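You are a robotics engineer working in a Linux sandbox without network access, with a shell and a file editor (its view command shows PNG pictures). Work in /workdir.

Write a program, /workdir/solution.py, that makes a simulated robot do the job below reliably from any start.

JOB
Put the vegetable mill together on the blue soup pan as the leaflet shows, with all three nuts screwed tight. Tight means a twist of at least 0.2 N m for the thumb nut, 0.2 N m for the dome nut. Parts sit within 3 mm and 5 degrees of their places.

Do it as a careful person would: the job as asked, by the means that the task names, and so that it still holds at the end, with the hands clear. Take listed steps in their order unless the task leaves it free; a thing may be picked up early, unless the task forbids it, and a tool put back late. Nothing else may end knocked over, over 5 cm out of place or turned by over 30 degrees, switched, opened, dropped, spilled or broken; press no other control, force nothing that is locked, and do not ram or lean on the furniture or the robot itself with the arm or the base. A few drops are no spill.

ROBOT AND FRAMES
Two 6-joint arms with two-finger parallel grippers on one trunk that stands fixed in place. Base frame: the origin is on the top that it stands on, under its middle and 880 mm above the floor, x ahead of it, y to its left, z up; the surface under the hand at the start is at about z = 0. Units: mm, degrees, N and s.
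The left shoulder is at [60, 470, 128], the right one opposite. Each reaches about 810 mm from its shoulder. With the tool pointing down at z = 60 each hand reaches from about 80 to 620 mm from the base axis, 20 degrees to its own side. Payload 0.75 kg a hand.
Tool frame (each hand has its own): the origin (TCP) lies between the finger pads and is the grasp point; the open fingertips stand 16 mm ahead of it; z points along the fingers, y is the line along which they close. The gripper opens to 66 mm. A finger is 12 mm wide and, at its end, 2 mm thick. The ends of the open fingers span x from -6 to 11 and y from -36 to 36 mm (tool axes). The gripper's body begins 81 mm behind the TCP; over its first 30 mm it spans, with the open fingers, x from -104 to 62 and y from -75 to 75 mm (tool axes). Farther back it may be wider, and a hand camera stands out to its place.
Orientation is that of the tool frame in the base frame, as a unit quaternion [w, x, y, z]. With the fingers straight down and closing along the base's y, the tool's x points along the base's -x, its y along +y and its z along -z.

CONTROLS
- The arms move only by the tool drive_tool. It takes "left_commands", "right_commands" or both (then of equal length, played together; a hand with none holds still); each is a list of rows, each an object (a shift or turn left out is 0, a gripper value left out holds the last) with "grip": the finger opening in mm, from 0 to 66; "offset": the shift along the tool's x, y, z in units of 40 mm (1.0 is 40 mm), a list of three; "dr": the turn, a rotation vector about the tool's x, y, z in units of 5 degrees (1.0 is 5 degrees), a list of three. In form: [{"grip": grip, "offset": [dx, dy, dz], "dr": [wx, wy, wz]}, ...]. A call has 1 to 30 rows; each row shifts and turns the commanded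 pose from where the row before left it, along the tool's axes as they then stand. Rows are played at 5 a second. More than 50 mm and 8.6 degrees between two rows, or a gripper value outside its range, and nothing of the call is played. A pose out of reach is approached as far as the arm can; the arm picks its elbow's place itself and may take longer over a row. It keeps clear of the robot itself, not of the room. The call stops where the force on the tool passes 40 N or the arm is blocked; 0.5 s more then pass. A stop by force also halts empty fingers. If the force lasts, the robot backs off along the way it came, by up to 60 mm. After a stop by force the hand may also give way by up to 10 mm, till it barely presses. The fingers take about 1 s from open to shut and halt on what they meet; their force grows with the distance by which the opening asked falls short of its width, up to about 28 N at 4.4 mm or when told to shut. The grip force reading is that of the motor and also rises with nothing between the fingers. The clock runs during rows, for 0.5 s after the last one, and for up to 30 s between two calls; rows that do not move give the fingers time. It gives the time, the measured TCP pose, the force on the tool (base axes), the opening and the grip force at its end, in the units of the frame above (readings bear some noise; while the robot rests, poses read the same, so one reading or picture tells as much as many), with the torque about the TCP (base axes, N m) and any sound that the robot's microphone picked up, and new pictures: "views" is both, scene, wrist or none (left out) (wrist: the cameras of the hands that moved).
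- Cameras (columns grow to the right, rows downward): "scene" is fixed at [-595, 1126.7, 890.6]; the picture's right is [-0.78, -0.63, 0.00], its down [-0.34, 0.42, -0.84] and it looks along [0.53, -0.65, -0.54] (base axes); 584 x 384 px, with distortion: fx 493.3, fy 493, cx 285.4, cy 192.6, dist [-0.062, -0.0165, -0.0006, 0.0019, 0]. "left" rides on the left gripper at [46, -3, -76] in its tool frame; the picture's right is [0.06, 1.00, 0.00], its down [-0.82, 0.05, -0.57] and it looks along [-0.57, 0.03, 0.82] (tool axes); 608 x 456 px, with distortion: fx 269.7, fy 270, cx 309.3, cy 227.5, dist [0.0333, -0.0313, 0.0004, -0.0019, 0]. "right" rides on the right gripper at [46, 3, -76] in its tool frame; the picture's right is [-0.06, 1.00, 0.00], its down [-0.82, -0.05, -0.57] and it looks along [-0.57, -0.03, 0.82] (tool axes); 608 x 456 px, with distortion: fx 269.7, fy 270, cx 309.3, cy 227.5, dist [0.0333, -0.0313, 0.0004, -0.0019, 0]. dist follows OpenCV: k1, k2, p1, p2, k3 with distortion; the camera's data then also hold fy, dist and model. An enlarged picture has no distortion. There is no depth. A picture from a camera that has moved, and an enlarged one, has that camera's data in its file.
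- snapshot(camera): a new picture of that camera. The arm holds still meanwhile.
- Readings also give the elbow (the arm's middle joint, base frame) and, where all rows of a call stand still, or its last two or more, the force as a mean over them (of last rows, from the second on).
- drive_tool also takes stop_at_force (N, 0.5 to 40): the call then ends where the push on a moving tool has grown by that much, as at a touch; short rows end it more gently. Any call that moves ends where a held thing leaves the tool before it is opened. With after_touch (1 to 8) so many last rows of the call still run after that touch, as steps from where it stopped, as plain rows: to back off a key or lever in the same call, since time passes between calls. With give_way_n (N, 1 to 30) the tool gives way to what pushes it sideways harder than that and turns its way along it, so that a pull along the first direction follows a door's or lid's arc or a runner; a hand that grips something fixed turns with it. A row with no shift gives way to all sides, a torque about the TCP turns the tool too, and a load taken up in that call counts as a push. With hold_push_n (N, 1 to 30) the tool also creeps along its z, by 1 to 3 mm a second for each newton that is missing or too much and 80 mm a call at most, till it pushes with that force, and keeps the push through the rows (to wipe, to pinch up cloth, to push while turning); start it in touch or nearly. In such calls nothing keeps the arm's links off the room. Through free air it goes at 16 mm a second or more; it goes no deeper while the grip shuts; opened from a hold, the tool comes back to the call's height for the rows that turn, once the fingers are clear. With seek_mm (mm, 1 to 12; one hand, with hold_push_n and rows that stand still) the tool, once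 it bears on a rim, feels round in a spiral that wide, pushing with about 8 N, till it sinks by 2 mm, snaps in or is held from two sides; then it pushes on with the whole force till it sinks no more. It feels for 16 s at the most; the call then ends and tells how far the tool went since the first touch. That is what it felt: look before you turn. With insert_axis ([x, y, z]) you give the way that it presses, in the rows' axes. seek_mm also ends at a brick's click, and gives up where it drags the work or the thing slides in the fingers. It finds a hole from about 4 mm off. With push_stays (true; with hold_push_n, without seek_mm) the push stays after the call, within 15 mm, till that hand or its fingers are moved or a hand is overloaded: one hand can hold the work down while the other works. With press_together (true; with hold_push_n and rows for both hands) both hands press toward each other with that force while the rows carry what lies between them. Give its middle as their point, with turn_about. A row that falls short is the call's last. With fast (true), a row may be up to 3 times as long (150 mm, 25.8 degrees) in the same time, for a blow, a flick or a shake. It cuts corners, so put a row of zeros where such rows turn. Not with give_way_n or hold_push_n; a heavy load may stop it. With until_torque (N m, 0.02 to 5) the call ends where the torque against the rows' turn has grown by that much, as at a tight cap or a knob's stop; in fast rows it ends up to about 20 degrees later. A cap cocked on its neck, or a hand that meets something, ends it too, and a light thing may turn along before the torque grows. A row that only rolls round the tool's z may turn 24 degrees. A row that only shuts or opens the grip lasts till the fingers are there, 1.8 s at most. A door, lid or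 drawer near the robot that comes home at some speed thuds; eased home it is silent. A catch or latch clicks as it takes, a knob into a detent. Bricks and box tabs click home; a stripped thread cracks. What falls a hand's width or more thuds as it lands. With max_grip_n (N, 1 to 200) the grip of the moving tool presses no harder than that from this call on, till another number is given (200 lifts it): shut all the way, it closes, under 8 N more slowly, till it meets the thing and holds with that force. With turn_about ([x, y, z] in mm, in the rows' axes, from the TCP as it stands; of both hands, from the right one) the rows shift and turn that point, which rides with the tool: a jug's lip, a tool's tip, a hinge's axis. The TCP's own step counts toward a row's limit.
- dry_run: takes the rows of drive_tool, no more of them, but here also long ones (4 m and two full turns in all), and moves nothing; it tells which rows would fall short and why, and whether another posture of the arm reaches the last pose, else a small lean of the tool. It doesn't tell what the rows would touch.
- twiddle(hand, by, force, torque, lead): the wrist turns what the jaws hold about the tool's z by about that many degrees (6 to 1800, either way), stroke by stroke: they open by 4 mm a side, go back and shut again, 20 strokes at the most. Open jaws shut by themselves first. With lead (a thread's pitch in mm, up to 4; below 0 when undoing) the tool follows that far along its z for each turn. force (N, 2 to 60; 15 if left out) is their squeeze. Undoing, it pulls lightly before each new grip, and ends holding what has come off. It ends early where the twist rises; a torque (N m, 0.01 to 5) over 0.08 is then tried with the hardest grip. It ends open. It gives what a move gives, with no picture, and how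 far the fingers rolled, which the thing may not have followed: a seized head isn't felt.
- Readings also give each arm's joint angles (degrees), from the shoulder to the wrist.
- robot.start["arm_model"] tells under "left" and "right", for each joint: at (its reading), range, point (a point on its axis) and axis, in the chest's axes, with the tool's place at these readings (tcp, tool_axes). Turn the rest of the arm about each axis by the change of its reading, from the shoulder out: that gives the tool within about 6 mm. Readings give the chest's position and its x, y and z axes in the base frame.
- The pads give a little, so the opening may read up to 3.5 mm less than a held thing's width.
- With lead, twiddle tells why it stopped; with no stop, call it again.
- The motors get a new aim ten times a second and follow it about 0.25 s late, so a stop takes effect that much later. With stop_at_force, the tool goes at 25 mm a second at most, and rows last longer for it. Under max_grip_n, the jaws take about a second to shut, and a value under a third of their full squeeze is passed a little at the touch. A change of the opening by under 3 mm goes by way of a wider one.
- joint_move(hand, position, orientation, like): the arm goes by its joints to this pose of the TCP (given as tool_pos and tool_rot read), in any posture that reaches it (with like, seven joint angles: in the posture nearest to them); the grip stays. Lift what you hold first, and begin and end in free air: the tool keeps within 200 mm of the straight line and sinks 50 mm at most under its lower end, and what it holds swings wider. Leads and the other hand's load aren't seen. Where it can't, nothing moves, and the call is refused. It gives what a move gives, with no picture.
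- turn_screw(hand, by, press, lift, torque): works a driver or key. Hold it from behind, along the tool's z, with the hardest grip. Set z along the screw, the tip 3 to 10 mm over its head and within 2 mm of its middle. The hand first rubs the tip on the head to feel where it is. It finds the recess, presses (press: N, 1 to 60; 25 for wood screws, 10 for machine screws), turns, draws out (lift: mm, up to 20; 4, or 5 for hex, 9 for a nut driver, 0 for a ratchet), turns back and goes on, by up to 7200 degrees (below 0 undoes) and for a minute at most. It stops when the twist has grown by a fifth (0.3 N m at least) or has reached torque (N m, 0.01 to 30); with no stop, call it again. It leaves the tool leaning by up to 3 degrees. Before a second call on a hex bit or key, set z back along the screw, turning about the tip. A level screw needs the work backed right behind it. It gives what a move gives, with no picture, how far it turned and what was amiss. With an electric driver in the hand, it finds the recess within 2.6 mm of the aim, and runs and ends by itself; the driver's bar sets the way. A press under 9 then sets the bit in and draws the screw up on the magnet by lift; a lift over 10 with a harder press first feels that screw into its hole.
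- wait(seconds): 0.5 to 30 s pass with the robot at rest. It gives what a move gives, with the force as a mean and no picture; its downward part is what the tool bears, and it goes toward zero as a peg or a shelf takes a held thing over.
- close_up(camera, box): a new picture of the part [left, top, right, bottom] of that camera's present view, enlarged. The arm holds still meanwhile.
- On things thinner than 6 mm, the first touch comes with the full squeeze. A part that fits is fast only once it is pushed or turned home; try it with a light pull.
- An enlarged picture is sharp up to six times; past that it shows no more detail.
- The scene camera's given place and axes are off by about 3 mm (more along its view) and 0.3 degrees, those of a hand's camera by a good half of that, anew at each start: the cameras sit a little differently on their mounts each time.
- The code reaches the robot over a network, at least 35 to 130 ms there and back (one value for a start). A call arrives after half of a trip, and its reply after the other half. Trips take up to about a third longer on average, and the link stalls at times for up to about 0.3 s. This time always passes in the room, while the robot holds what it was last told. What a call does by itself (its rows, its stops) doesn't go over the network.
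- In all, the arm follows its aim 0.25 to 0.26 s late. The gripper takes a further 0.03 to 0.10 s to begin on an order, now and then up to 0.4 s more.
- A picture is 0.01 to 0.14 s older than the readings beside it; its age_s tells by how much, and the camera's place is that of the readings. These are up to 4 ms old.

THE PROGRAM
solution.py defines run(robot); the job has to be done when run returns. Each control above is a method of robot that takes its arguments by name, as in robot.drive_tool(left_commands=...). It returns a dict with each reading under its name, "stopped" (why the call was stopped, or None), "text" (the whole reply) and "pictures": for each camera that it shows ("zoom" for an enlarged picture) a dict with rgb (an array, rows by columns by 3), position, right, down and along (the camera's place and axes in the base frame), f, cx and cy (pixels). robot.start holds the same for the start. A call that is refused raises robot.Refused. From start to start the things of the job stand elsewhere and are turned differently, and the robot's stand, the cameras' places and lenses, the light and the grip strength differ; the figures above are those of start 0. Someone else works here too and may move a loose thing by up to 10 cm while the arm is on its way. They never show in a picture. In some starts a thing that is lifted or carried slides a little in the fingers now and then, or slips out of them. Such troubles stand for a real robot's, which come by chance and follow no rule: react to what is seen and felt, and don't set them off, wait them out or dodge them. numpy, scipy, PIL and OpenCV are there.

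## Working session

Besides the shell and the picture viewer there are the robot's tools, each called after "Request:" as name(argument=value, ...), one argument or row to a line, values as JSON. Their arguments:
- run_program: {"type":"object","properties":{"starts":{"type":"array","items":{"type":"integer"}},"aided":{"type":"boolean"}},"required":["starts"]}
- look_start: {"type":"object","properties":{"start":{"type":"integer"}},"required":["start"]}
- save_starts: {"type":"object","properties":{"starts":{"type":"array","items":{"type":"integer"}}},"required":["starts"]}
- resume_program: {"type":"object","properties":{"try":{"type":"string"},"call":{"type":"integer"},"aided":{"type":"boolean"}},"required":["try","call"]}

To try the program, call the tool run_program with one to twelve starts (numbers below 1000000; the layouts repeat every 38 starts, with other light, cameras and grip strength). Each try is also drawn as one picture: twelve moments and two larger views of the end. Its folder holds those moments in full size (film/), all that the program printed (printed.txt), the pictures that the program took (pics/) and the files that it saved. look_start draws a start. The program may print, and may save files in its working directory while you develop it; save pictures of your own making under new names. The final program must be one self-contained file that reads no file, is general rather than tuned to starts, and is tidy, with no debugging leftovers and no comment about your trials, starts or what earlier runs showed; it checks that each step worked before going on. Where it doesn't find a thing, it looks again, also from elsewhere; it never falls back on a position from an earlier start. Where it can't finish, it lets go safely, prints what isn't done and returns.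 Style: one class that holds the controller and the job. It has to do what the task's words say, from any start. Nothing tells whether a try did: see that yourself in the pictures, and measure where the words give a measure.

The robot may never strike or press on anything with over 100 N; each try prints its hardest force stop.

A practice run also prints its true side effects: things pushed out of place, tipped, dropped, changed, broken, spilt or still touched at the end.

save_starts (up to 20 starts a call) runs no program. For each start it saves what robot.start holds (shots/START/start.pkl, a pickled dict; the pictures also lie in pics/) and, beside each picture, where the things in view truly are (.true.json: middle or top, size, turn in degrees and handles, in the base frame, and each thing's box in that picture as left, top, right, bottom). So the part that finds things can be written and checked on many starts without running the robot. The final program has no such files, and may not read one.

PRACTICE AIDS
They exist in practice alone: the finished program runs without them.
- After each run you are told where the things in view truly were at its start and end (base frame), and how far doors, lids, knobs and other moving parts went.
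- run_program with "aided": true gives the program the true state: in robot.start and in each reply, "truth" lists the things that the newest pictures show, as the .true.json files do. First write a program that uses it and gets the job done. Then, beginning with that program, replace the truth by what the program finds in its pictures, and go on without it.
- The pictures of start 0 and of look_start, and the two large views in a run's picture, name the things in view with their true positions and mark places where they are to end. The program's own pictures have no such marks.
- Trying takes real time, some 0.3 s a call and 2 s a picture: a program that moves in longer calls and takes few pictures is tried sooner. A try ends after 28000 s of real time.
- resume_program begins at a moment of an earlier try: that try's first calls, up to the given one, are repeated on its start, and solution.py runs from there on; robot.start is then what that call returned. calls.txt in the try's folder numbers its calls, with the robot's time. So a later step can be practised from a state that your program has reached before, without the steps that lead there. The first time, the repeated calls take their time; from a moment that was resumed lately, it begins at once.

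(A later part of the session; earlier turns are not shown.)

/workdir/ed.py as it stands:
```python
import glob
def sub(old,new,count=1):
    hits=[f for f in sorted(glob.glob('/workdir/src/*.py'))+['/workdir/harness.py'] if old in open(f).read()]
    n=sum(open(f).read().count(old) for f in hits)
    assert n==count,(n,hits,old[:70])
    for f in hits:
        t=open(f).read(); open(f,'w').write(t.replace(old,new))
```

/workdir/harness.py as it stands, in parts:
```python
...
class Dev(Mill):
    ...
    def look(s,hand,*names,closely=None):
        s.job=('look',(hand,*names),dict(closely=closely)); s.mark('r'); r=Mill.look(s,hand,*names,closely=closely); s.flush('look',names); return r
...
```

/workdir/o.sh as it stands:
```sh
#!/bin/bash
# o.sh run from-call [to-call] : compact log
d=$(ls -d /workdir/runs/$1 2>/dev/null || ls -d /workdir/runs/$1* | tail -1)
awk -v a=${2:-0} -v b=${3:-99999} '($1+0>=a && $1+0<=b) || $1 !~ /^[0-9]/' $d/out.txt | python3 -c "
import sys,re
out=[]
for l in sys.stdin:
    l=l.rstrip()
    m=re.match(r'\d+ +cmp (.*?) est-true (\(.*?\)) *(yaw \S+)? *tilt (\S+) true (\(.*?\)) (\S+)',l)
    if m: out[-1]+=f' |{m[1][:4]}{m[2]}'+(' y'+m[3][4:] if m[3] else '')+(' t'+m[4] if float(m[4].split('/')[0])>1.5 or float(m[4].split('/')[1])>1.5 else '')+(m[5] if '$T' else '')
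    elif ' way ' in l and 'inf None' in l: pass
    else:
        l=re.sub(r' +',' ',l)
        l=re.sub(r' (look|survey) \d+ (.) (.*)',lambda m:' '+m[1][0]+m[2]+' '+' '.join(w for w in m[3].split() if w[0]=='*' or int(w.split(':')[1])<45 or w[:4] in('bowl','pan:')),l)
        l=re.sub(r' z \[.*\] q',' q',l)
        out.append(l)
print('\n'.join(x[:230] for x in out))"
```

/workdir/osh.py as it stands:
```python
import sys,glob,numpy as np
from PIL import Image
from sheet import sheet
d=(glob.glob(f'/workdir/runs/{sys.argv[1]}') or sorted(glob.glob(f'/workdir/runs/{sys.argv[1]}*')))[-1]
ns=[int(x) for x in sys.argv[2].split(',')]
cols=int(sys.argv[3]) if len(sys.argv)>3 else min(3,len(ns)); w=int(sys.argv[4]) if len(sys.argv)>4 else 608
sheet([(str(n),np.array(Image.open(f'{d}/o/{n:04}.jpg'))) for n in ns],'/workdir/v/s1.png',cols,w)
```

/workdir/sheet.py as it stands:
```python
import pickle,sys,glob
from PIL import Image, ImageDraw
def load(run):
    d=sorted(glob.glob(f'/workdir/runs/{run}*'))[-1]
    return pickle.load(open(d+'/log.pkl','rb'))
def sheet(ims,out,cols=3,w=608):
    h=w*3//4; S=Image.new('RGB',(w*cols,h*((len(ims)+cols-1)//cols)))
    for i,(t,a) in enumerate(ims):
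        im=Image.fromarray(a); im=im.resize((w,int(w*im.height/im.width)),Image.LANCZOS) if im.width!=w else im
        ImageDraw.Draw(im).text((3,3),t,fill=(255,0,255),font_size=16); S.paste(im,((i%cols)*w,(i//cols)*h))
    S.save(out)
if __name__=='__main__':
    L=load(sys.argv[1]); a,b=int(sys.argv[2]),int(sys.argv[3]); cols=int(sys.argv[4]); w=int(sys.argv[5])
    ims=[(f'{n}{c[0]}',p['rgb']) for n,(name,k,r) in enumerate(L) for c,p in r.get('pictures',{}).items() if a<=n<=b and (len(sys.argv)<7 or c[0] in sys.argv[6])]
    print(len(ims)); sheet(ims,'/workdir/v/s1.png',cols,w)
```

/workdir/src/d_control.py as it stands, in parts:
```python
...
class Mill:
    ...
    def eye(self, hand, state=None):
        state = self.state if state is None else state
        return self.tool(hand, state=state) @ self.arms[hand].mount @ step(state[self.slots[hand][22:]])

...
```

```bash
cd /workdir && cat src/c_vision.py
```

```text
# ---------------------------------------------------------------- pictures

def camera_pose(picture):
    u, _, v = np.linalg.svd(np.array([picture['right'], picture['down'], picture['along']], float).T)
    return frame(picture['position'], u @ v)


def view_of(picture, hand, opening):
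    """A picture with its lens, made ready for finding edges."""
    rgb = picture['rgb'].astype(np.float32)
    return SimpleNamespace(
        hand=hand, rgb=rgb, size=np.array(rgb.shape[1::-1]), smooth=cv2.GaussianBlur(np.sqrt(rgb + 12) * 22, (0, 0), .7),
        focal=np.array([picture['f'], picture.get('fy', picture['f'])]), centre=np.array([picture['cx'], picture['cy']]),
        lens=picture.get('dist', np.zeros(5)), fingers=fingers(opening), fields={}, colours=None, fits={})


def pixels(view, points):
    """Where points, given in the camera's axes, lie in the picture."""
    depth = np.maximum(points[..., 2], 1)
    x, y = points[..., 0] / depth, points[..., 1] / depth
    square, (k1, k2, p1, p2, k3) = np.minimum(x * x + y * y, 2.4), view.lens
    gain = 1 + square * (k1 + square * (k2 + square * k3))
    return view.centre + view.focal * np.stack([x * gain + 2 * p1 * x * y + p2 * (square + 2 * x * x),
                                                y * gain + 2 * p2 * x * y + p1 * (square + 2 * y * y)], -1)


def in_picture(view, points):
    spots = pixels(view, points)
    return (points[..., 2] > 20) & (spots > 4).all(-1) & (spots < view.size - 5).all(-1)


def edge_field(view, blur):
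    """The direction of the picture's edges, as a blurred field of doubled angles."""
    if blur not in view.fields:
        gx, gy = cv2.Sobel(view.smooth, -1, 1, 0, scale=1 / 8), cv2.Sobel(view.smooth, -1, 0, 1, scale=1 / 8)
        xx, yy, xy = (gx * gx).sum(2), (gy * gy).sum(2), (gx * gy).sum(2)
        view.fields[blur] = cv2.GaussianBlur(np.dstack([xx - yy, 2 * xy]) / (xx + yy + 100)[..., None], (0, 0), blur)
    return view.fields[blur]


def edges_across(view, spots, normals, reach, count=5):
    """Offsets and strengths (0 to 1) of the strongest edges along each normal."""
    offsets = np.arange(-reach - 2, reach + 2.1, .5)
    profile = 0
    for aside in (-1.5, 0, 1.5):
        grid = ((spots + aside * normals[:, ::-1] * [-1, 1])[:, None] + offsets[:, None] * normals[:, None]).astype('f4')
        profile += cv2.remap(view.smooth, grid, None, cv2.INTER_CUBIC, borderMode=cv2.BORDER_REPLICATE) / 3
    slope = norm(profile[:, 2:] - profile[:, :-2], axis=2)
    a, b, c = slope[:, :-2], slope[:, 1:-1], slope[:, 2:]
    peaks = np.where((b > a) & (b >= c), b * b / (b * b + 64), 0)
    places = offsets[2:-2] + .25 * (a - c) / np.minimum(a - 2 * b + c, -1e-6)
    best = np.argsort(-peaks, 1)[:, :count]
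    return np.take_along_axis(places, best, 1), np.take_along_axis(peaks, best, 1)


def fit_outline(view, pose, covariance, outline, rng):
    """Lay a thing's outline on the picture's edges, from its expected pose in the camera's axes.

    The search runs over steps in units of the prior: at random first, then by weighted least squares. It gives
    the share of the outline that lies on edges, and what the picture tells of the pose in information form."""
    values, vectors = np.linalg.eigh(covariance)
    unit = vectors * np.sqrt(np.maximum(values, 1e-12))

    def sampled(guess, most):
        there = pose @ step(unit @ guess)
        samples = outline(there)
        samples = samples[rng.permutation(len(samples))[:most]]
        if len(samples) < 10:
            return None
        points, spots = samples[:, :3], pixels(view, carry(there, samples[:, :3]))
        flow = np.stack([(pixels(view, carry(there, points + .05 * axis)) - spots) / .05 for axis in np.eye(3)], -1)
        normals = np.einsum('nij,nj->ni', flow, samples[:, 3:])[:, ::-1] * [1, -1]
        normals /= norm(normals, axis=1, keepdims=True) + 1e-9
        turn, half = step(unit @ guess)[:3, :3], step(unit @ guess / 2)[:3, :3]
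        flow = np.concatenate([flow @ turn.T, np.cross(points[:, None], flow) @ half.T], 2) @ unit
        return SimpleNamespace(spots=spots, normals=normals, across=np.einsum('ni,nij->nj', normals, flow),
                               slack=np.hypot(.6, .2 * view.focal[0] / carry(there, points)[:, 2]), guess=guess)

    def scatter(count, size):
        return rng.normal(size=(count, 6)) @ np.linalg.cholesky(inv(4 * np.eye(6) + 4 * motion / size ** 2)).T

    def climb(guesses, score, sizes):
        for size in sizes:
            best = guesses[np.argsort(.01 * (guesses ** 2).sum(1) - score(guesses, size))[:30]]
            guesses = np.vstack([best, best[rng.integers(0, 30, 450)] + scatter(450, 1.3 * size)])
        return guesses[0]

    def on_field(guesses, size):
        spots = np.rint(s.spots + (guesses @ s.across.T)[..., None] * s.normals).astype(int).clip(0, view.size - 1)
        doubled = np.c_[s.normals[:, 0] ** 2 - s.normals[:, 1] ** 2, 2 * s.normals.prod(1)]
        return (edge_field(view, size)[spots[..., 1], spots[..., 0]] * doubled).sum(2).mean(1) * 2 * size

    def on_edges(guesses, size):
        grid = np.arange(-reach - 3, reach + 3.1, .25)
        table = (strengths[..., None] * np.exp(-((offsets[..., None] - grid) / size) ** 2 / 2)).max(1)
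        cells = np.rint(((guesses - s.guess) @ s.across.T - grid[0]) * 4).astype(int).clip(0, len(grid) - 1)
        return table[np.arange(len(table)), cells].mean(1)

    if not (s := sampled(np.zeros(6), 220)):
        return None
    motion = 2 * s.across.T @ s.across / len(s.spots)
    width = np.sqrt(np.trace(motion))
    guesses = np.vstack([s.guess, 1.2 * rng.normal(size=(int(np.clip(200 * width, 1200, 5000)), 6))])
    if width > 4:
        sizes = [size for size in (8, 6, 6, 4, 4, 3, 3, 2, 2) if size < max(width / 1.5, 2.1)]
        if not (s := sampled(climb(guesses, on_field, sizes), 220)):
            return None
        guesses = np.vstack([s.guess, s.guess + scatter(1200, 6)])
    reach = int(np.clip(2.5 * width, 4, 9) + s.slack.mean())
    offsets, strengths = edges_across(view, s.spots, s.normals, reach)
    if not (s := sampled(climb(guesses, on_edges, s.slack.mean() * np.array([2, 1.6, 1.3, 1, 1, 1])), 1000)):
        return None
    offsets, strengths = edges_across(view, s.spots, s.normals, int(3 * s.slack.mean() + 2), 4)
    guess = change = s.guess * 0
    for _ in range(8):
        guess = guess + 1.3 * change
        misses = offsets - (s.across @ guess)[:, None]
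        hits = strengths * np.exp(-(misses / s.slack[:, None]) ** 2 / 2)
        weights = hits / (hits.sum(1, keepdims=True) + .15) / s.slack[:, None] ** 2 * min(2, 6 / np.sqrt(len(hits)))
        information, pull = (s.across.T * weights.sum(1)) @ s.across, s.across.T @ (weights * misses).sum(1)
        change = np.linalg.solve(information + np.eye(6), pull - s.guess - guess)
    guess, back = s.guess + guess, inv(unit)
    return SimpleNamespace(information=back.T @ information @ back, vector=back.T @ (pull + information @ guess),
                           quality=hits.max(1).mean(), count=len(hits), surprise=norm(guess), width=width)


def colour_maps(view, mask):
    """How far each pixel is of each colour, from -1 to 1, and 0 where the fingers hide the view."""
    red, green, blue = np.log(cv2.GaussianBlur(view.rgb, (0, 0), 1) + 8).transpose(2, 0, 1)
    light = np.log(view.rgb.mean(2) + 8)
    grain = np.sqrt(cv2.GaussianBlur((light - cv2.GaussianBlur(light, (0, 0), 2)) ** 2, (0, 0), 2.5))
    cool = (.28 - red + blue) / .16
    brown = red - 1.3 * green
    wood = np.median(brown[(cool < 0) & (mask > 0)]) if ((cool < 0) & (mask > 0)).any() else 0
    maps = {'red': (red - green - .7 * (green - blue) - .2) / .15,
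            'blue': cv2.dilate((blue - red - .04) / .16, np.ones((5, 5))),
            'grey': np.minimum(np.minimum(cool, (red - blue + .35) / .1), (green - 4.4) / .2),
            'black': np.minimum(cool + .5, (5.05 - red) / .25), 'brown': (brown - wood - .08) / .08,
            'brass': (green - blue - .5 * (red - green) - .42) / .15, 'dotted': (grain - .05) / .03}
    return {'any': mask, **{name: np.clip(values, -1, 1) * mask for name, values in maps.items()}}


def dots(xs, ys, z):
    return np.array([(x, y, z) for x in np.atleast_1d(xs) for y in np.atleast_1d(ys)], float)


def circle(radius, z, count=16, **more):
    return ring(radius, z, count, **more)[:, :3]


def looks(turns, agrees, *cues, period=360, size=20, rest=(.5, .5)):
    """How a thing is told by colour. Each cue names a colour, points that have it and points that do not; the
    worst cue has to reach agrees. rest says by how much (mm, degrees) it may be off lying flat on what bears it."""
    return SimpleNamespace(yaws=np.arange(turns) * period / turns, agrees=agrees, cues=cues, period=period, size=size,
                           rest=rest)


def blade(radius, z, count=16):
    return circle(radius, z, count, span=(-95, -355), rise=20)


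LOOKS = {
    'disc': looks(1, .6, ('grey', circle(53, 3), circle(68, 3)), ('dotted', circle(36, 3), ()), size=55, rest=(3, 3)),
    'pan': looks(30, .45, ('blue', circle(85, 85, 24), circle(70, 85)), ('grey', circle(72, 85), circle(102, 85)),
                 *[('blue', dots(s * 109, (-14, 0, 14), 69), dots(s * 105, (-38, 38), 69)) for s in BOTH],
                 period=180, size=85, rest=(.2, .15)),
    'bowl': looks(60, .45, ('grey', circle(89, 64), np.vstack([circle(108, 70, 6, span=(a, a + 140)) for a in (20, 200)])),
                  ('grey', dots((-116, 116), (-7, 7), 74), dots((-116, 116), (-25, 25), 74)),
                  ('red', dots(0, (-175, -160, -145, -130, -120), 72), dots((-24, 24), (-170, -130), 72)), size=95),
    'bar': looks(45, .5, ('red', dots(range(-90, 91, 20), 0, 8), dots(range(-90, 91, 30), (-22, 22), 8)),
                 *[('red', dots(s * 116, (-6, 6), 8), dots(s * 132, (-6, 6), 8)) for s in BOTH],
                 period=180, size=60, rest=(10, 2)),
    'board': looks(45, .25, *[('brown', *(dots(range(-120, 121, 30), s * y, 9) for y in (116, 137))) for s in BOTH],
                   ('brown', *(dots((-x, x), range(-110, 111, 44), 9) for x in (128, 149))),
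                   period=180, size=125, rest=(.3, .2)),
    'paddle': looks(36, .45, ('grey', blade(48, 4), blade(65, 4)), ('dotted', (), blade(36, 4, 8)),
                    ('grey', np.r_[dots(-10, (-30, -45), 4), dots((30, 45), 10, 24)], circle(40, 12, 4, span=(-70, -20))),
                    size=50, rest=(3, 5)),
    'leaflet': looks(1, 0, *[('grey', inside @ PAGE.T, outside @ PAGE.T) for inside, outside in (
        (dots(range(-198, 0, 22), 14, 0), dots(range(-198, 0, 22), -14, 0)),
        (dots(-199, range(15, 200, 30), 0), dots(-226, range(15, 200, 30), 0)),
        (dots(-199, (15, 30), 0), dots(-226, (5, 20), 0)),
        (dots(range(-180, 0, 40), (70, 140), 0), dots(range(-180, 0, 40), -45, 0)))], size=60, rest=(1, .5)),
    'crank': looks(36, .7, ('grey', dots((10, 20, 30, 40), (-4, 4), 10), dots((0, 15, 30, 45), (-20, 20), 8)),
                   ('grey', dots((-8, 48), (-4, 4), 10), np.r_[dots(-22, (-4, 4), 8), dots(KNOB, 0, 30), dots(KNOB, 0, 46)]),
                   size=25, rest=(1, 2)),
    'dome': looks(1, .75, ('red', circle(6, 18, 6), ()), ('red', (), circle(23, 10, 12))),
    'spring': looks(1, .65, ('brass', np.vstack([circle(4, z, 4) for z in (12, 22, 32)]), circle(24, 20, 12))),
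    'nut 1': looks(1, .8, ('black', circle(8, 15, 6), ()), ('black', (), circle(22, 10, 12))),
}
LOOKS['nut 2'] = LOOKS['nut 1']
SPOTTED = [name for name in LOOKS if name != 'leaflet']


def proposals(view, eye, look, height):
    """The poses, standing at that height, at which the picture's colours suit the look best."""
    cell = 3 if look.size < 80 else 5
    half, rim = 460 // cell, 2 + int(max(norm(p[:2]) for cue in look.cues for p in (*cue[1], *cue[2])) / cell)
    axis = np.arange(-half - rim, half + rim + 1) * cell
    ground = np.stack(np.meshgrid(axis + eye[0, 3], axis + eye[1, 3], [0.], indexing='ij'), -1)[:, :, 0]
    levels, layers = {}, {}

    def layer(colour, z):
        if z not in levels:
            points = carry(inv(eye), ground + [0, 0, z])
            near = (points[..., 2] > 20) & (norm(points, axis=2) < min(680, 1.9 * (eye[2, 3] - z)))
            levels[z] = np.where(near[..., None], pixels(view, points), -9).astype('f4')
        if (colour, z) not in layers:
            layers[colour, z] = cv2.remap(view.colours[colour], levels[z], None, cv2.INTER_LINEAR)
        return layers[colour, z]

    def mean(colour, points, yaw):
        total = np.zeros((2 * half + 1,) * 2, 'f4')
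        for x, y, z in carry(upright(yaw=yaw), points):
            i, j = rim + round(x / cell), rim + round(y / cell)
            total += layer(colour, height + 6 * round(z / 6))[i:i + 2 * half + 1, j:j + 2 * half + 1]
        return total / len(points)

    found = []
    for yaw in look.yaws:
        cues = np.array([np.mean([sign * mean(colour, points, yaw) for sign, points in zip(BOTH, sets) if len(points)], 0)
                         for colour, *sets in look.cues])
        score = cv2.GaussianBlur((cues.min(0) + cues.mean(0)) / 2, (0, 0), .7)
        for i, j in np.argwhere((score == cv2.dilate(score, np.ones((9, 9)))) & (cues.min(0) > .12) & (score > .2)):
            found.append((score[i, j], *ground[rim + i, rim + j, :2], yaw))
    kept = []
    for score, x, y, yaw in sorted(found, reverse=True):
        if all(np.hypot(x - u, y - v) > look.size or abs(wrapped(yaw - w, look.period)) > 50 for _, u, v, w in kept):
            kept.append((score, x, y, yaw))
    return [(score, upright(x, y, height, yaw)) for score, x, y, yaw in kept[:20]]
```

```bash
cd /workdir && for r in runs/046_*; do echo == $r; awk '$2=="STEP"{s=$3" "$4} $2=="SINK"{l=$0; sub(/ +SINK/,"",l); print substr(s,8),l} $2=="TROUBLE"&&/home/{print "     ^^^ fail"}' $r/out.txt | sed 's/install//' | cut -c1-170; done | head -150
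```

```text
== runs/046_start39
 bowl 86 (1.0 0.1 0.4 -0.1 -0.1 0.0) 13.0/0 12.3/-0 8.5/-0 6.6/-0 2.0/-2 0.3/-2 0.3/1 0.3/-5
 disc 125 (0.2 0.2 0.5 -0.2 -0.1 0.1) 11.2/3 7.8/2 5.7/2 2.6/2 0.7/6 0.5/16
 paddle 159 (-0.6 1.0 0.3 0.0 -0.2 -0.2) 13.7/2 11.1/2 6.0/2 4.3/1 2.0/2 0.2/4 0.3/7
 spring 192 (0.8 -0.2 -1.1 0.0 -0.1 0.1) 11.5/2 9.3/2 6.9/2 5.1/4 2.6/3 -0.5/1 -1.1/5
 spring 235 (0.2 0.2 42.1 -0.0 -0.1 -0.2) 59.1/3 56.2/0 55.0/3 51.3/3 49.6/4 48.4/4 44.2/-0 43.3/2 42.8/3
     ^^^ fail
 spring 277 (-0.6 -0.6 0.3 -0.2 0.1 0.3) 17.3/2 15.6/1 13.6/1 11.7/3 9.6/4 6.6/3 3.3/2 1.4/1 0.6/3
 bar 307 (-2.2 0.5 9.0 0.5 0.0 -0.4) 11.3/-0 8.8/8 8.9/14 9.0/15
 bar 348 (-0.3 0.7 -0.6 0.1 -0.2 -0.0) 17.7/3 15.7/2 12.3/1 6.9/1 5.0/1 4.9/2 1.3/0 -0.3/1 -0.4/1
nut 378 (-0.2 -0.4 8.1 -0.3 0.1 0.3) 4.7/4 3.8/4 4.6/-4
     ^^^ fail
nut 394 (0.1 -1.2 -1.0 0.4 -0.1 0.3) 3.9/10 1.5/4 -0.8/0 -1.0/6
== runs/046_start44
 bowl 101 (0.5 -0.8 -2.0 -0.2 -0.2 0.3) 13.5/-2 11.0/0 7.3/-0 5.8/0 2.2/0 -0.3/1 -2.0/4
 disc 133 (-0.1 0.1 0.3 0.0 -0.1 0.1) 10.3/-1 8.2/4 5.4/2 3.8/3 0.7/4 0.3/9
 paddle 168 (0.2 -0.9 11.6 -0.3 -0.2 0.2) 14.2/2 11.9/4 11.7/14 11.6/19
     ^^^ fail
 paddle 188 (0.8 0.8 0.9 -0.2 -0.3 -0.1) 14.1/0 10.9/3 9.1/3 6.4/2 4.0/3 1.6/1 0.9/10 0.9/13
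 spring 251 (-0.3 -0.9 0.1 -0.1 0.1 0.0) 17.3/4 14.5/4 11.5/3 8.9/4 7.0/4 3.4/4 1.0/2 0.1/6 0.1/12
 bar 293 (0.4 -0.3 -0.2 -0.1 -0.0 0.0) 17.6/4 13.8/1 11.6/4 7.7/4 6.8/4 4.1/5 1.5/4 -0.4/7 -0.2/4
nut 324 (-0.4 -1.3 -1.9 -0.1 0.0 0.1) 3.5/3 2.8/5 -1.3/2 -1.9/10
nut 524 (0.1 1.0 3.2 -0.3 -0.1 0.1) 4.3/3 3.5/17 3.2/23
     ^^^ fail
nut 536 (-0.1 -0.2 -2.4 -0.1 -0.1 -0.1) 3.8/4 2.4/6 -0.6/2 -2.4/13
nk try 944 (0.5 -0.5 -0.3 -0.2 -0.2 -0.3) 17.5/3 14.1/3 12.7/4 10.0/3 7.6/4 4.3/4 3.2/3 0.9/4 -0.3/5
dome 972 (0.1 0.5 -0.5 0.1 -0.2 -0.3) 5.5/4 1.5/4 -0.6/10 -0.5/8
== runs/046_start48
 bowl 64 (-0.3 0.8 -0.5 -0.1 0.0 -0.3) 13.8/-0 11.9/-1 9.1/-0 5.9/0 3.4/-2 0.7/-3 -0.3/2
 disc 97 (0.3 -0.3 0.1 -0.1 0.1 0.1) 10.0/-1 5.8/3 3.1/3 1.2/-1 0.1/1 -0.0/12
 paddle 132 (-0.8 -0.3 -0.2 -0.3 -0.4 0.1) 14.5/2 11.8/2 9.5/3 7.1/2 4.2/2 2.4/2 -0.1/1 -0.7/1
 spring 200 (1.8 -1.5 1.0 -0.4 -0.0 0.4) 15.7/4 16.1/0 10.3/1 11.6/2 7.4/-3 6.8/1 1.6/3 0.9/7 1.0/12
 spring 263 (0.7 -1.2 0.8 0.4 0.5 -0.1) 15.1/3 12.7/4 11.3/4 8.1/3 6.4/0 1.6/1 2.7/2 0.6/8 0.7/2
 bar 302 (0.4 0.3 -0.6 0.0 -0.1 0.2) 18.6/4 15.3/5 13.8/2 10.7/4 6.8/3 5.4/2 2.6/4 1.2/6 -0.6/9
nut 339 (-0.8 0.6 -1.5 -0.1 -0.2 0.4) 3.6/2 -1.5/4 -1.5/3
nut 721 (-1.5 0.1 6.7 -0.1 -0.4 0.1) 6.4/2
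     ^^^ fail
nut 740 (0.6 -0.6 -1.4 0.1 0.1 -0.3) 5.1/3 4.2/2 -0.7/0 -1.1/2 -1.4/-1
nk try 1886 (0.2 -1.1 -1.9 -0.2 -0.1 -0.2) 19.5/2 16.3/2 13.7/1 11.4/3 7.7/3 5.2/3 3.0/1 0.9/3 -1.9/5
dome 1917 (0.8 -0.0 0.1 0.1 0.2 0.0) 4.7/3 0.3/2 0.3/7 0.1/6
== runs/046_start52
 bowl 84 (-0.4 -1.0 2.0 0.3 0.1 0.2) 15.0/1 12.2/0 10.3/1 7.8/0 4.8/1 2.2/1 1.6/4 1.6/-2
 disc 114 (-0.2 -0.1 1.1 -0.1 -0.1 0.1) 9.9/3 7.5/3 5.4/2 2.7/2 1.0/5 0.9/16
 paddle 148 (0.3 -0.2 -0.3 0.0 -0.1 0.1) 12.6/1 10.9/1 9.1/2 6.6/1 3.7/2 1.4/3 -0.2/4 -0.3/8
 spring 184 (-0.2 1.2 5.9 0.0 0.1 -0.1) 13.0/2 9.9/1 8.5/3 6.8/2 5.9/6
 spring 244 (0.2 0.5 0.6 0.2 -0.3 0.0) 18.3/1 16.3/2 13.2/3 11.5/3 8.7/4 5.8/2 4.1/2 0.7/2 0.6/8
 bar 288 (-0.2 -0.6 0.1 -0.4 -0.2 -0.1) 18.4/2 14.4/1 12.4/3 10.3/3 8.7/2 7.0/5 4.7/4 1.8/3 0.4/5
nut 318 (1.0 0.7 4.2 0.5 0.0 -0.1) 11.1/-0 8.4/2 7.3/2 4.6/4 4.4/13 4.4/16
nut 350 (-0.6 0.5 2.9 -0.1 0.1 -0.0) 3.3/3 2.8/5 2.6/6
nut 1026 (0.4 -2.3 -1.6 -0.2 0.2 0.0) 3.3/5 1.7/4 -1.1/2 -1.6/0
nk try 1244 (0.5 0.2 -0.4 0.0 0.1 -0.1) 17.1/2 14.2/2 11.2/1 9.7/2 6.6/2 3.8/2 2.1/2 -0.2/4 -0.4/6
dome 1273 (0.4 -0.2 0.5 -0.2 -0.0 -0.3) 5.2/3 3.1/3 0.6/6 0.5/7
== runs/046_start55
 bowl 60 (1.3 0.2 -0.3 0.1 -0.2 -0.5) 12.1/0 9.0/0 7.2/0 4.4/0 0.8/-0 -0.2/0 -0.3/9
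 disc 98 (-0.5 -1.3 2.7 -0.2 0.1 0.1) 9.1/1 6.8/2 6.6/-0 5.4/1 3.3/2 2.9/2
 paddle 142 (-0.1 0.1 -0.7 0.3 -0.1 -0.1) 14.8/0 14.6/2 13.1/2 7.4/2 6.0/2 3.0/2 -0.6/2 -0.7/4
 spring 180 (2.0 -1.6 65.1 -0.1 -0.2 0.1) 70.1/3 67.4/3 66.2/2 66.1/4
     ^^^ fail
 spring 224 (1.9 -0.9 -0.9 -0.0 0.1 -0.1) 15.4/3 14.1/3 9.4/0 7.8/2 4.8/1 3.9/2 2.5/3 0.5/2 -0.9/2
 bar 257 (-1.1 0.8 24.2 -0.3 -0.2 -0.4) 34.6/-0 27.9/1 27.1/3 26.0/1 25.6/2 24.6/2
     ^^^ fail
 bar 274 (-0.2 0.6 17.9 0.2 0.2 -0.0) 33.2/1 27.8/2 26.1/2 23.3/2 19.1/2 18.6/3 19.4/-4 18.2/2
     ^^^ fail
 bar 296 (-0.6 -0.2 19.1 -0.0 0.1 -0.1) 29.3/2 26.8/3 24.7/2 20.4/1 20.0/2 19.0/1 19.0/3
     ^^^ fail
 bar 315 (-0.3 -0.2 19.0 0.1 0.2 -0.3) 34.2/2 33.9/2 26.3/0 26.1/2 24.2/2 23.7/1 21.5/2 18.9/4 18.9/4
     ^^^ fail
 bar 334 (-0.5 -0.1 18.9 0.4 -0.1 -0.2) 31.1/2 31.4/2 28.0/2 25.2/1 24.9/0 23.0/2 19.8/2 19.0/4 18.9/7
     ^^^ fail
 bar 358 (-0.4 1.1 25.3 -0.0 -0.1 0.3) 37.9/2 35.1/1 32.1/2 29.7/1 25.8/1 21.4/2 20.4/2 19.6/4 20.9/-4
     ^^^ fail
 bar 387 (-0.8 0.8 -0.1 0.2 0.2 0.0) 19.5/-5 15.9/2 11.5/2 9.2/3 5.7/2 5.8/5 4.7/3 1.7/3 -0.0/3
nut 421 (-0.5 0.1 -2.2 -0.0 -0.2 -0.5) 3.8/3 0.7/3 -2.1/3 -2.2/-0
nut 593 (0.3 3.2 6.6 0.2 0.1 -0.1) 12.0/2 10.6/2 8.8/1 6.2/13 6.4/5
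nut 625 (0.7 0.8 4.6 -0.2 -0.3 0.0) 4.8/4 4.6/6 4.5/13
     ^^^ fail
nut 637 (-1.7 -0.0 0.6 0.3 0.1 -0.3) 4.3/3 3.5/6 3.3/5
nk try 997 (0.7 0.0 -0.2 0.3 -0.1 -0.5) 13.7/2 12.9/2 12.1/3 9.0/2 5.7/3 3.9/3 2.6/1 -0.1/6 -0.2/3
dome 1029 (-0.2 -0.4 -1.0 0.1 -0.2 0.5) 6.3/3 3.1/3 1.1/4 -1.0/4
== runs/046_start57
 bowl 120 (0.2 0.4 1.0 0.0 -0.0 0.1) 13.4/0 10.5/-1 6.7/-2 5.4/0 3.4/0 1.4/2 1.1/7
 disc 152 (0.9 -0.0 0.8 0.1 -0.0 0.2) 9.1/3 6.8/2 3.7/2 1.0/4 0.8/10 0.8/4
 paddle 184 (0.4 0.0 -1.2 0.0 -0.3 0.1) 13.4/2 11.9/2 9.6/3 7.2/3 4.1/2 0.9/3 -1.3/1 -1.2/-2
 spring 244 (0.1 -0.9 1.0 0.5 -0.2 -0.4) 16.6/4 12.6/4 11.1/4 9.1/4 6.1/4 3.5/3 1.6/3 0.6/13 0.8/2
 bar 288 (0.8 0.2 -0.1 -0.0 -0.1 0.0) 18.0/4 16.0/4 13.6/5 12.6/10 7.8/3 5.6/5 4.0/6 1.4/7 -0.1/15
nut 316 (-0.5 0.4 -2.7 0.1 0.2 0.2) 4.6/4 2.6/3 -0.5/2 -2.7/5
nut 887 (-0.5 -0.3 -2.1 -0.1 -0.2 0.1) 3.5/2 1.3/2 -0.8/4 -2.1/7
nk try 1054 (0.3 0.9 -0.3 -0.2 -0.3 0.1) 18.6/3 15.6/3 10.4/2 9.3/6 5.9/3 4.0/2 1.7/2 -0.2/7 -0.2/10
dome 1083 (-0.7 0.7 0.7 -0.2 -0.2 0.0) 3.4/4 2.5/3 0.6/9 0.6/5
== runs/046_start59
== runs/046_start81
 bowl 73 (1.0 -0.6 -1.3 -0.2 -0.3 -0.1) 12.9/-2 11.9/0 9.9/0 6.5/-2 4.8/1 2.4/0 -0.6/1 -1.3/4
 disc 103 (1.0 0.2 0.9 0.0 -0.2 0.1) 8.5/2 5.3/3 2.7/3 1.3/3 0.9/16 0.9/18
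 paddle 138 (0.4 0.5 -0.4 -0.2 0.1 -0.1) 13.1/2 11.7/2 9.2/2 6.3/2 3.9/2 0.8/3 -0.3/7
 spring 172 (-1.1 0.7 10.4 0.3 -0.5 0.4) 11.0/2 10.5/9 10.2/11 10.3/8
 spring 231 (-0.9 -1.5 0.1 -0.3 0.0 -0.1) 19.0/2 16.4/3 12.9/3 10.5/3 7.6/3 4.5/4 3.2/3 0.3/7 0.1/9
 bar 276 (1.3 -0.9 0.6 -0.7 -0.5 -0.2) 16.5/3 15.5/4 12.7/4 8.6/2 5.6/2 3.1/4 1.2/5 0.5/9 0.6/16
nut 311 (0.4 -0.2 -1.5 -0.1 -0.1 0.1) 2.7/3 -0.4/4 -1.5/3
nut 490 (0.3 -0.1 -1.8 -0.1 -0.0 0.1) 4.2/4 2.9/4 1.1/6 -1.8/3
nk try 663 (0.4 0.2 0.4 0.1 -0.2 -0.2) 17.7/1 16.3/3 13.4/3 10.9/2 8.3/2 5.2/1 4.4/1 1.0/2 0.4/6
dome 698 (0.2 -0.2 -0.8 -0.3 -0.3 -0.2) 3.8/3 1.3/3 -0.9/4 -0.8/4
```

```bash
cd /workdir && ./o.sh 046_start59 40 140 | cut -c1-200 | head -70
```

```text
44 sl pan:78 *bar:111 *spri:105 *nut2:127
44 sl dome:20
44 sl cran:16
44 sl *spri:0
44 sl *nut2:0 |bar(-1.2 2.7 -0.2) y-0 |spri(-1.5 3.3 -0.0) |nut (-0.2 2.8 -0.0)
45 route l (180 400 326) q (-31 -37 103 -0 114 -32) 0.0s
46 route r (191 -192 320) q (69 -7 80 -8 108 -88) 0.0s
49 sr 
49 sr cran:0
50 route r (180 -400 326) q (30 -37 102 -2 115 30) 0.0s
51 route l (198 405 249) q (-8 -46 124 -14 94 -124) 0.0s
54 sl pan:87 bowl:73
54 sl cran:22
55 route l (192 468 252) q (7 -37 119 -6 108 -34) 0.0s
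58 sl pan:78 bowl:81 boar:42
58 sl cran:0
59 route l (129 30 251) q (-81 22 55 1 107 16) 0.0s
62 sl *cran:90
62 sl *cran:0 |cran(-1.1 4.5 -0.1) y0
62 STEP bring_pan_near try 0 clock 102 cpu 21
62 SLIDE pan (5.5 42.7 0.1 0.0 0.0 0.0)
62 way pan 0.2 left (-15 -84 80) lean 0 (286 348 0)
63 route l (275 307 130) q (-37 -13 124 -1 70 -26) 0.0s
65 ll *pan:79 |pan(-0.3 4.0 0.1) y0
67 ll *pan:86 |pan(-0.4 3.8 0.1) y0
69 ll *pan:83 |pan(-0.4 3.7 0.1) y0
70 settle 0 (0.2 -0.6 -0.0 -0.1 -0.1 -0.0)
71 closed pan 4.2
72 ll *pan:79 |pan(0.3 3.1 0.1) y0
74 ll *pan:78 |pan(0.8 3.0 0.1) y0
76 ll *pan:83 |pan(0.4 3.1 0.1) y1
79 ll *pan:83 |pan(0.3 3.1 0.1) y1
79 SLID pan (0.6 -0.4 0.0 -0.2 0.1 -0.4)
79 STEP install bowl try 0 clock 124 cpu 23
79 way bowl 0.1 left (37 -78 53) lean 30 (286 348 73)
80 route l (142 747 96) q (87 8 113 -20 85 54) 0.1s
83 ll *bowl:73 |bowl(-0.4 3.1 0.1) y-0
85 ll *bowl:72 |bowl(-0.5 3.1 0.1) y-0
87 ll *bowl:74 |bowl(-0.5 3.0 0.2) y-0
89 settle 1 (0.3 0.3 0.9 -0.2 0.1 -0.3)
90 closed bowl 2.3
92 ll *bowl:78 |bowl(-0.2 4.1 3.0) y-0
92 INHAND bowl (2.0 1.4 -3.7 -0.8 0.2 -1.4)
92 route l (254 429 212) q (19 -37 131 -32 86 -4) 0.0s
94 ll *pan:13 *bowl:73 |bowl(1.2 4.1 4.6) y0 t1.4/2 |pan(-66.8 -23.0 0.1) y1
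94 TROUBLE the pan is not where it was @ ['install', 'place', 'expect']
94 STEP install bowl try 1 clock 148 cpu 25
95 route l (180 400 326) q (-31 -37 103 -1 115 -32) 0.0s
96 route r (168 -67 240) q (74 9 76 -0 91 -14) 0.0s
98 sr pan:11
99 route r (230 16 250) q (70 29 45 1 98 -16) 0.0s
101 sr pan:17
102 route r (164 -313 274) q (61 -29 109 -7 104 -57) 0.0s
104 sr pan:12
105 route r (177 -19 243) q (76 27 50 -2 108 -2) 0.0s
107 sr boar:44 pan:11
108 route r (216 -28 234) q (71 21 60 -2 96 -0) 0.0s
110 sr pan:11
111 route r (350 -286 317) q (36 -7 82 -9 96 -142) 0.0s
113 sr pan:0
114 route r (168 -370 254) q (46 -41 120 -4 100 -112) 0.0s
116 sr pan:0
117 route r (104 -18 284) q (87 15 60 -7 97 34) 0.0s
119 sr pan:11
120 route r (121 -106 230) q (82 7 81 -4 100 -14) 0.0s
122 sr pan:17
123 route r (132 -4 235) q (82 25 55 -2 102 0) 0.0s
125 sr pan:12
126 route r (181 8 270) q (78 25 48 -6 100 29) 0.0s
128 sr pan:19
```

```bash
cd /workdir && python3 osh.py 046_start59 94,98,101,105,108,117 3 600
```

```text
Traceback (most recent call last):
  File "/workdir/osh.py", line 7, in <module>
    sheet([(str(n),np.array(Image.open(f'{d}/o/{n:04}.jpg'))) for n in ns],'/workdir/v/s1.png',cols,w)
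                            ~~~~~~~~~~^^^^^^^^^^^^^^^^^^^^^
FileNotFoundError: [Errno 2] No such file or directory: '/workdir/runs/046_start59/o/0105.jpg'
```

View /workdir/v/s1.png

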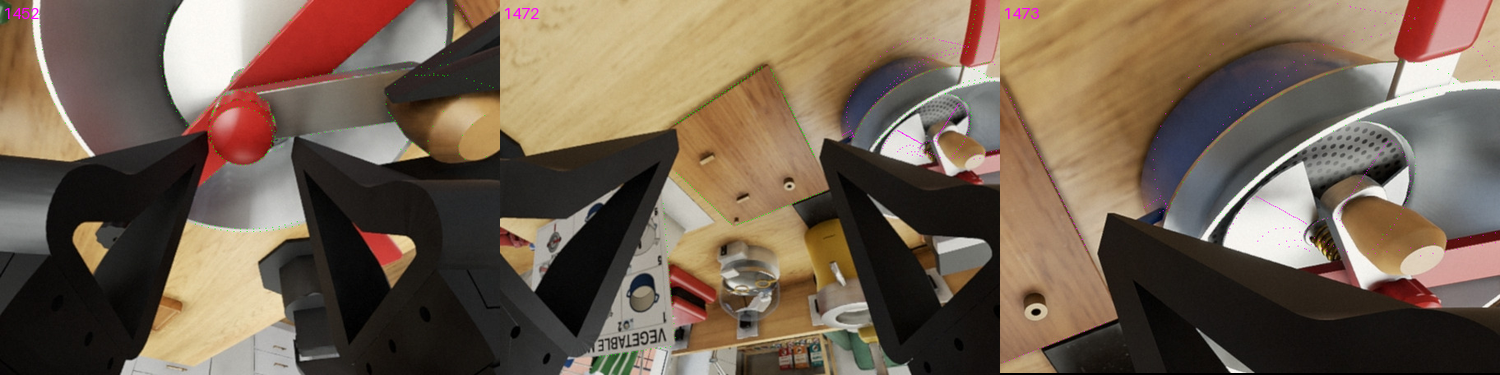

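```bash
cd /workdir && python3 osh.py 046_start59 94,98,101,107,110,119 3 600
```

```text
(no output)
```

View /workdir/v/s1.png

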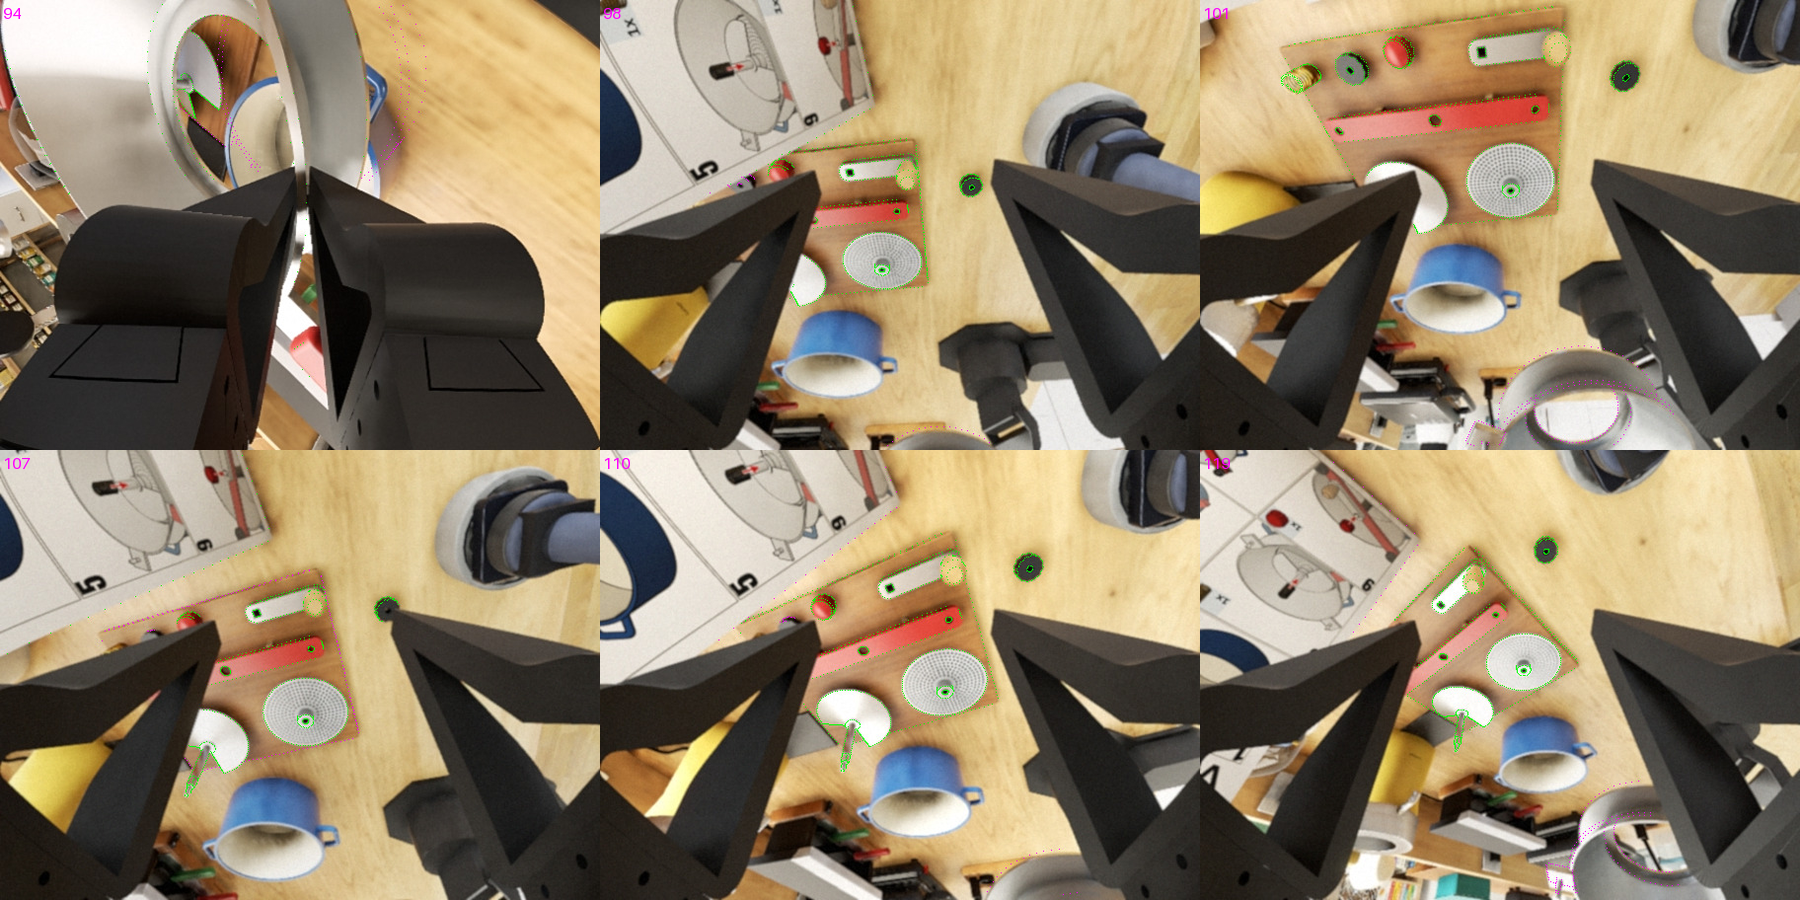

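```bash
cd /workdir && ls runs/046_start59 | head -20; cat rp.py; cat t1.py; cat runs/046_start59/printed.txt | head -20
```

```text
calls.txt
ck
cmd.pkl
film
film.png
o
out.txt
pics
printed.txt
r
solution.py
"""offline replay of one look: m=load(run,n) ; m.again()"""
import os; os.environ['OMP_NUM_THREADS']='1'
import sys,glob,pickle,build
exec(build.source()); OPT={}
exec(open('/workdir/harness.py').read()); cv2.setNumThreads(1)
class Replay:
    class Refused(Exception): pass
    def __init__(s,d,n): s.d,s.n=d,n
    def get(s,n):
        f=f'{s.d}/r/p{n}.pkl'
        if not os.path.exists(f): return None
        c,k,P,t=pickle.load(open(f,'rb')); return c,k,{'pictures':{c:{**p,'rgb':cv2.imdecode(p['rgb'],1)} for c,p in P.items()},**({'truth':t} if t else {})}
    def snapshot(s,camera): s.now=s.get(s.n)[2]; return s.now
    def close_up(s,camera,box):
        n=s.n+1
        while (g:=s.get(n)) and g[0]=='close_up':
            if np.abs(np.array(g[1]['box'])-box).max()<20: return g[2]
            n+=1
        p=s.now['pictures'][camera]; v=view_of(p,camera,66); k=608/(box[2]-box[0]); K=np.r_[np.c_[np.diag(v.focal),v.centre],[[0,0,1]]]
        c=(v.centre-box[:2]+.5)*k-.5; N=np.array([[p['f']*k,0,c[0]],[0,p['f']*k,c[1]],[0,0,1]])
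        m=cv2.initUndistortRectifyMap(K,np.array(v.lens,float),None,N,(608,456),cv2.CV_32FC1)
        q={x:p[x] for x in('position','right','down','along')}; q.update(rgb=cv2.remap(p['rgb'],*m,cv2.INTER_CUBIC),f=p['f']*k,cx=c[0],cy=c[1]); return {'pictures':{'zoom':q}}
def rundir(run): return f'/workdir/runs/{run}' if os.path.isdir(f'/workdir/runs/{run}') else sorted(glob.glob(f'/workdir/runs/{run}*'))[-1]
def marks(run): return sorted(int(os.path.basename(f)[:-4])+1 for f in glob.glob(rundir(run)+'/r/[0-9]*.pkl'))
def load(run,n,cls=None):
    d=rundir(run); cls=cls or Dev; m=cls.__new__(cls); m.__dict__.update(pickle.load(open(f'{d}/r/{n-1}.pkl','rb')))
    os.makedirs('/tmp/rp/o',exist_ok=True); os.makedirs('/tmp/rp/r',exist_ok=True); os.chdir('/tmp/rp'); m.robot=Replay(d,n); m.out=sys.stdout; m.bad=[]; m.t0=0
    m.again=lambda: getattr(m,m.job[0])(*m.job[1],**m.job[2]); m.mark=lambda *a:None
    return m
class Loud(Dev):
    def fit(s,view,name,least=10):
        P,J=s.sighting(view.hand,name); sd=np.sqrt(np.diag(J@s.covariance@J.T)); q=Dev.fit(s,view,name,least)
        print('      fit',name,'%.2f'%q,'sd',G6(sd),'moved',G6(gap(P,s.sighting(view.hand,name)[0]))); return q
    def agreement(s,view,name):
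        a=Dev.agreement(s,view,name); print('      agree',name,'%.2f'%a); return a
if __name__=='__main__':
    for n in sys.argv[2].split(','):
        print(load(sys.argv[1],int(n),Loud if len(sys.argv)>3 else Dev).again())
from rp import *
def ck(run,n):
    m=Dev.__new__(Dev); m.__dict__.update(pickle.load(open(f'{rundir(run)}/ck/{n}.pkl','rb'))); m.out=sys.stdout; return m
if __name__=='__main__':
  m=ck('046_start57',1088); ax=m.pose('paddle')[:3,3]; print(ax,yaw_of(m.pose('crank')),yaw_of(m.pose('bowl')),m.turner(ax+(0,0,95)))
  cloud=m.obstacles('crank'); hand='right'
  print('err',G6(gap(forward(hand,m.arms[hand].joints),m.tool(hand))))
  for yaw in range(-140,-70,10):
    out=[]
    for b,g in STRADDLES[::2]:
        t=upright(*ax,yaw)@g; e=inv(m.tool(hand,inverse(hand,t)))@t
        out.append('L%.0f q%s r%.0f'%(norm(to_wrist(hand,t@e)),F(deg(inverse(hand,t@e))[3:],0),min(clearance(hand,x,gripper(50),cloud,3) for x in(t,backed(t,50)))))
    print(yaw,*out[:3])
  m=ck('046_start57',62); print([ (F(m.pose('pan')[:3,3]), m.ease_of(m.pose('pan')@s)) for s in PARTS['bowl'].seats])
Setback: the pan is not where it was.
Setback: the pan was not found.
Setback: the pan was not found.
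Setback: the pan was not found.
Setback: the pan was not found.
Setback: the pan was not found.
Setback: the pan was not found.
Setback: the pan was not found.
Not done: put the bowl in place; put the disc in place; put the paddle in place; put the spring in place; put the bar in place; screw thumb nut 1 tight; screw thumb nut 2 tight; put the crank in place; screw the dome nut tight; turn the crank along the bar; centre the bowl.
Setback: the bowl is not where it was.
```

```bash
cd /workdir && python3 - <<'E'
from ed import sub
sub("""    cell = 3 if look.size < 80 else 5
    half, rim = 460 // cell, 2 + int(max(norm(p[:2]) for cue in look.cues for p in (*cue[1], *cue[2])) / cell)
""","""    cell, half, slant = (3, 153, 1.9) if look.size < 80 else (5, 110, 2.8)
    rim = 2 + int(max(norm(p[:2]) for cue in look.cues for p in (*cue[1], *cue[2])) / cell)
""")
sub("min(680, 1.9 * (eye[2, 3] - z))","min(680, slant * (eye[2, 3] - z))")
E
python3 rp.py 046_start59 98,101,104,107,110,119 v 2>&1 | grep -E "pan|survey" | cut -c1-200
```

```text
      fit pan 0.54 sd (7.9 12.5 1.0 0.2 0.2 4.9) moved (4.9 -1.5 0.5 0.2 -0.2 -8.9)
      agree pan 0.49
      fit pan 0.50 sd (11.4 9.5 1.0 0.2 0.2 4.9) moved (-7.5 -2.5 1.2 -0.4 -0.3 1.5)
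      agree pan -0.23
      fit pan 0.10 sd (5.9 5.2 2.2 3.0 3.0 5.0) moved (0.0 0.0 0.0 0.0 0.0 0.0)
98   survey 98 r disc:80 bar:76 boar:53 padd:82 leaf:78 cran:69 dome:62 nut1:63 pan:10
      fit pan 0.58 sd (6.6 10.9 0.9 0.2 0.2 4.9) moved (-0.5 1.6 -0.0 -0.0 -0.1 -4.3)
      agree pan 0.36
      fit pan 0.50 sd (10.8 7.0 0.9 0.2 0.2 4.9) moved (-8.3 1.6 0.7 -0.2 -0.2 -1.2)
      agree pan -0.03
      fit pan 0.17 sd (5.9 5.2 2.2 3.0 3.0 5.0) moved (0.0 0.0 0.0 0.0 0.0 0.0)
101   survey 101 r disc:78 bar:74 boar:48 padd:91 cran:64 dome:65 spri:62 nut1:64 nut2:64 pan:17
      fit pan 0.12 sd (5.9 5.2 2.3 3.0 3.0 5.0) moved (0.0 0.0 0.0 0.0 0.0 0.0)
104   survey 104 r disc:78 bar:75 boar:64 leaf:93 cran:62 nut1:59 pan:12
      fit pan 0.63 sd (6.6 11.6 0.9 0.2 0.2 4.9) moved (-0.6 -2.9 0.0 -0.0 0.1 1.7)
      agree pan 0.53
      fit pan 0.55 sd (10.4 8.3 0.9 0.2 0.2 4.9) moved (1.6 -6.1 0.4 -0.2 -0.1 -0.6)
      agree pan 0.04
      fit pan 0.53 sd (11.7 6.8 0.9 0.2 0.2 4.9) moved (-4.3 1.4 0.5 -0.0 -0.2 0.1)
      agree pan -0.05
107   survey 107 r disc:82 bar:74 boar:30 padd:62 leaf:63 cran:64 dome:70 nut1:63 *pan:80
107      cmp pan est-true (0.0 2.8 -0.0) yaw -0 tilt 0.0/0 true (353 370 0) -4.0
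      fit pan 0.58 sd (6.4 12.1 0.8 0.2 0.2 4.9) moved (-1.3 -2.7 0.2 -0.1 0.1 1.9)
      agree pan 0.49
      fit pan 0.50 sd (10.6 8.9 0.8 0.2 0.2 4.9) moved (-2.9 -0.7 0.5 -0.2 -0.1 1.2)
      agree pan 0.16
      fit pan 0.00 sd (6.3 7.7 0.7 0.2 0.2 4.9) moved (0.0 0.0 0.0 0.0 0.0 0.0)
      agree pan -0.03
110   survey 110 r disc:80 bar:79 boar:55 padd:64 cran:68 dome:65 nut1:62 *pan:75
110      cmp pan est-true (-0.3 2.7 -0.0) yaw -0 tilt 0.1/0 true (353 370 0) -4.0
      fit pan 0.56 sd (7.7 11.0 0.9 0.2 0.2 4.9) moved (2.3 -3.4 -0.2 0.1 0.0 2.0)
      agree pan 0.46
      fit pan 0.49 sd (10.6 8.2 1.0 0.2 0.2 4.9) moved (-1.1 -2.6 -0.1 0.0 0.1 -2.6)
      agree pan 0.02
      fit pan 0.13 sd (5.9 5.1 2.2 3.0 3.0 5.0) moved (0.0 0.0 0.0 0.0 0.0 0.0)
119   survey 119 r disc:82 bar:66 boar:53 padd:60 cran:62 nut1:66 pan:13
```

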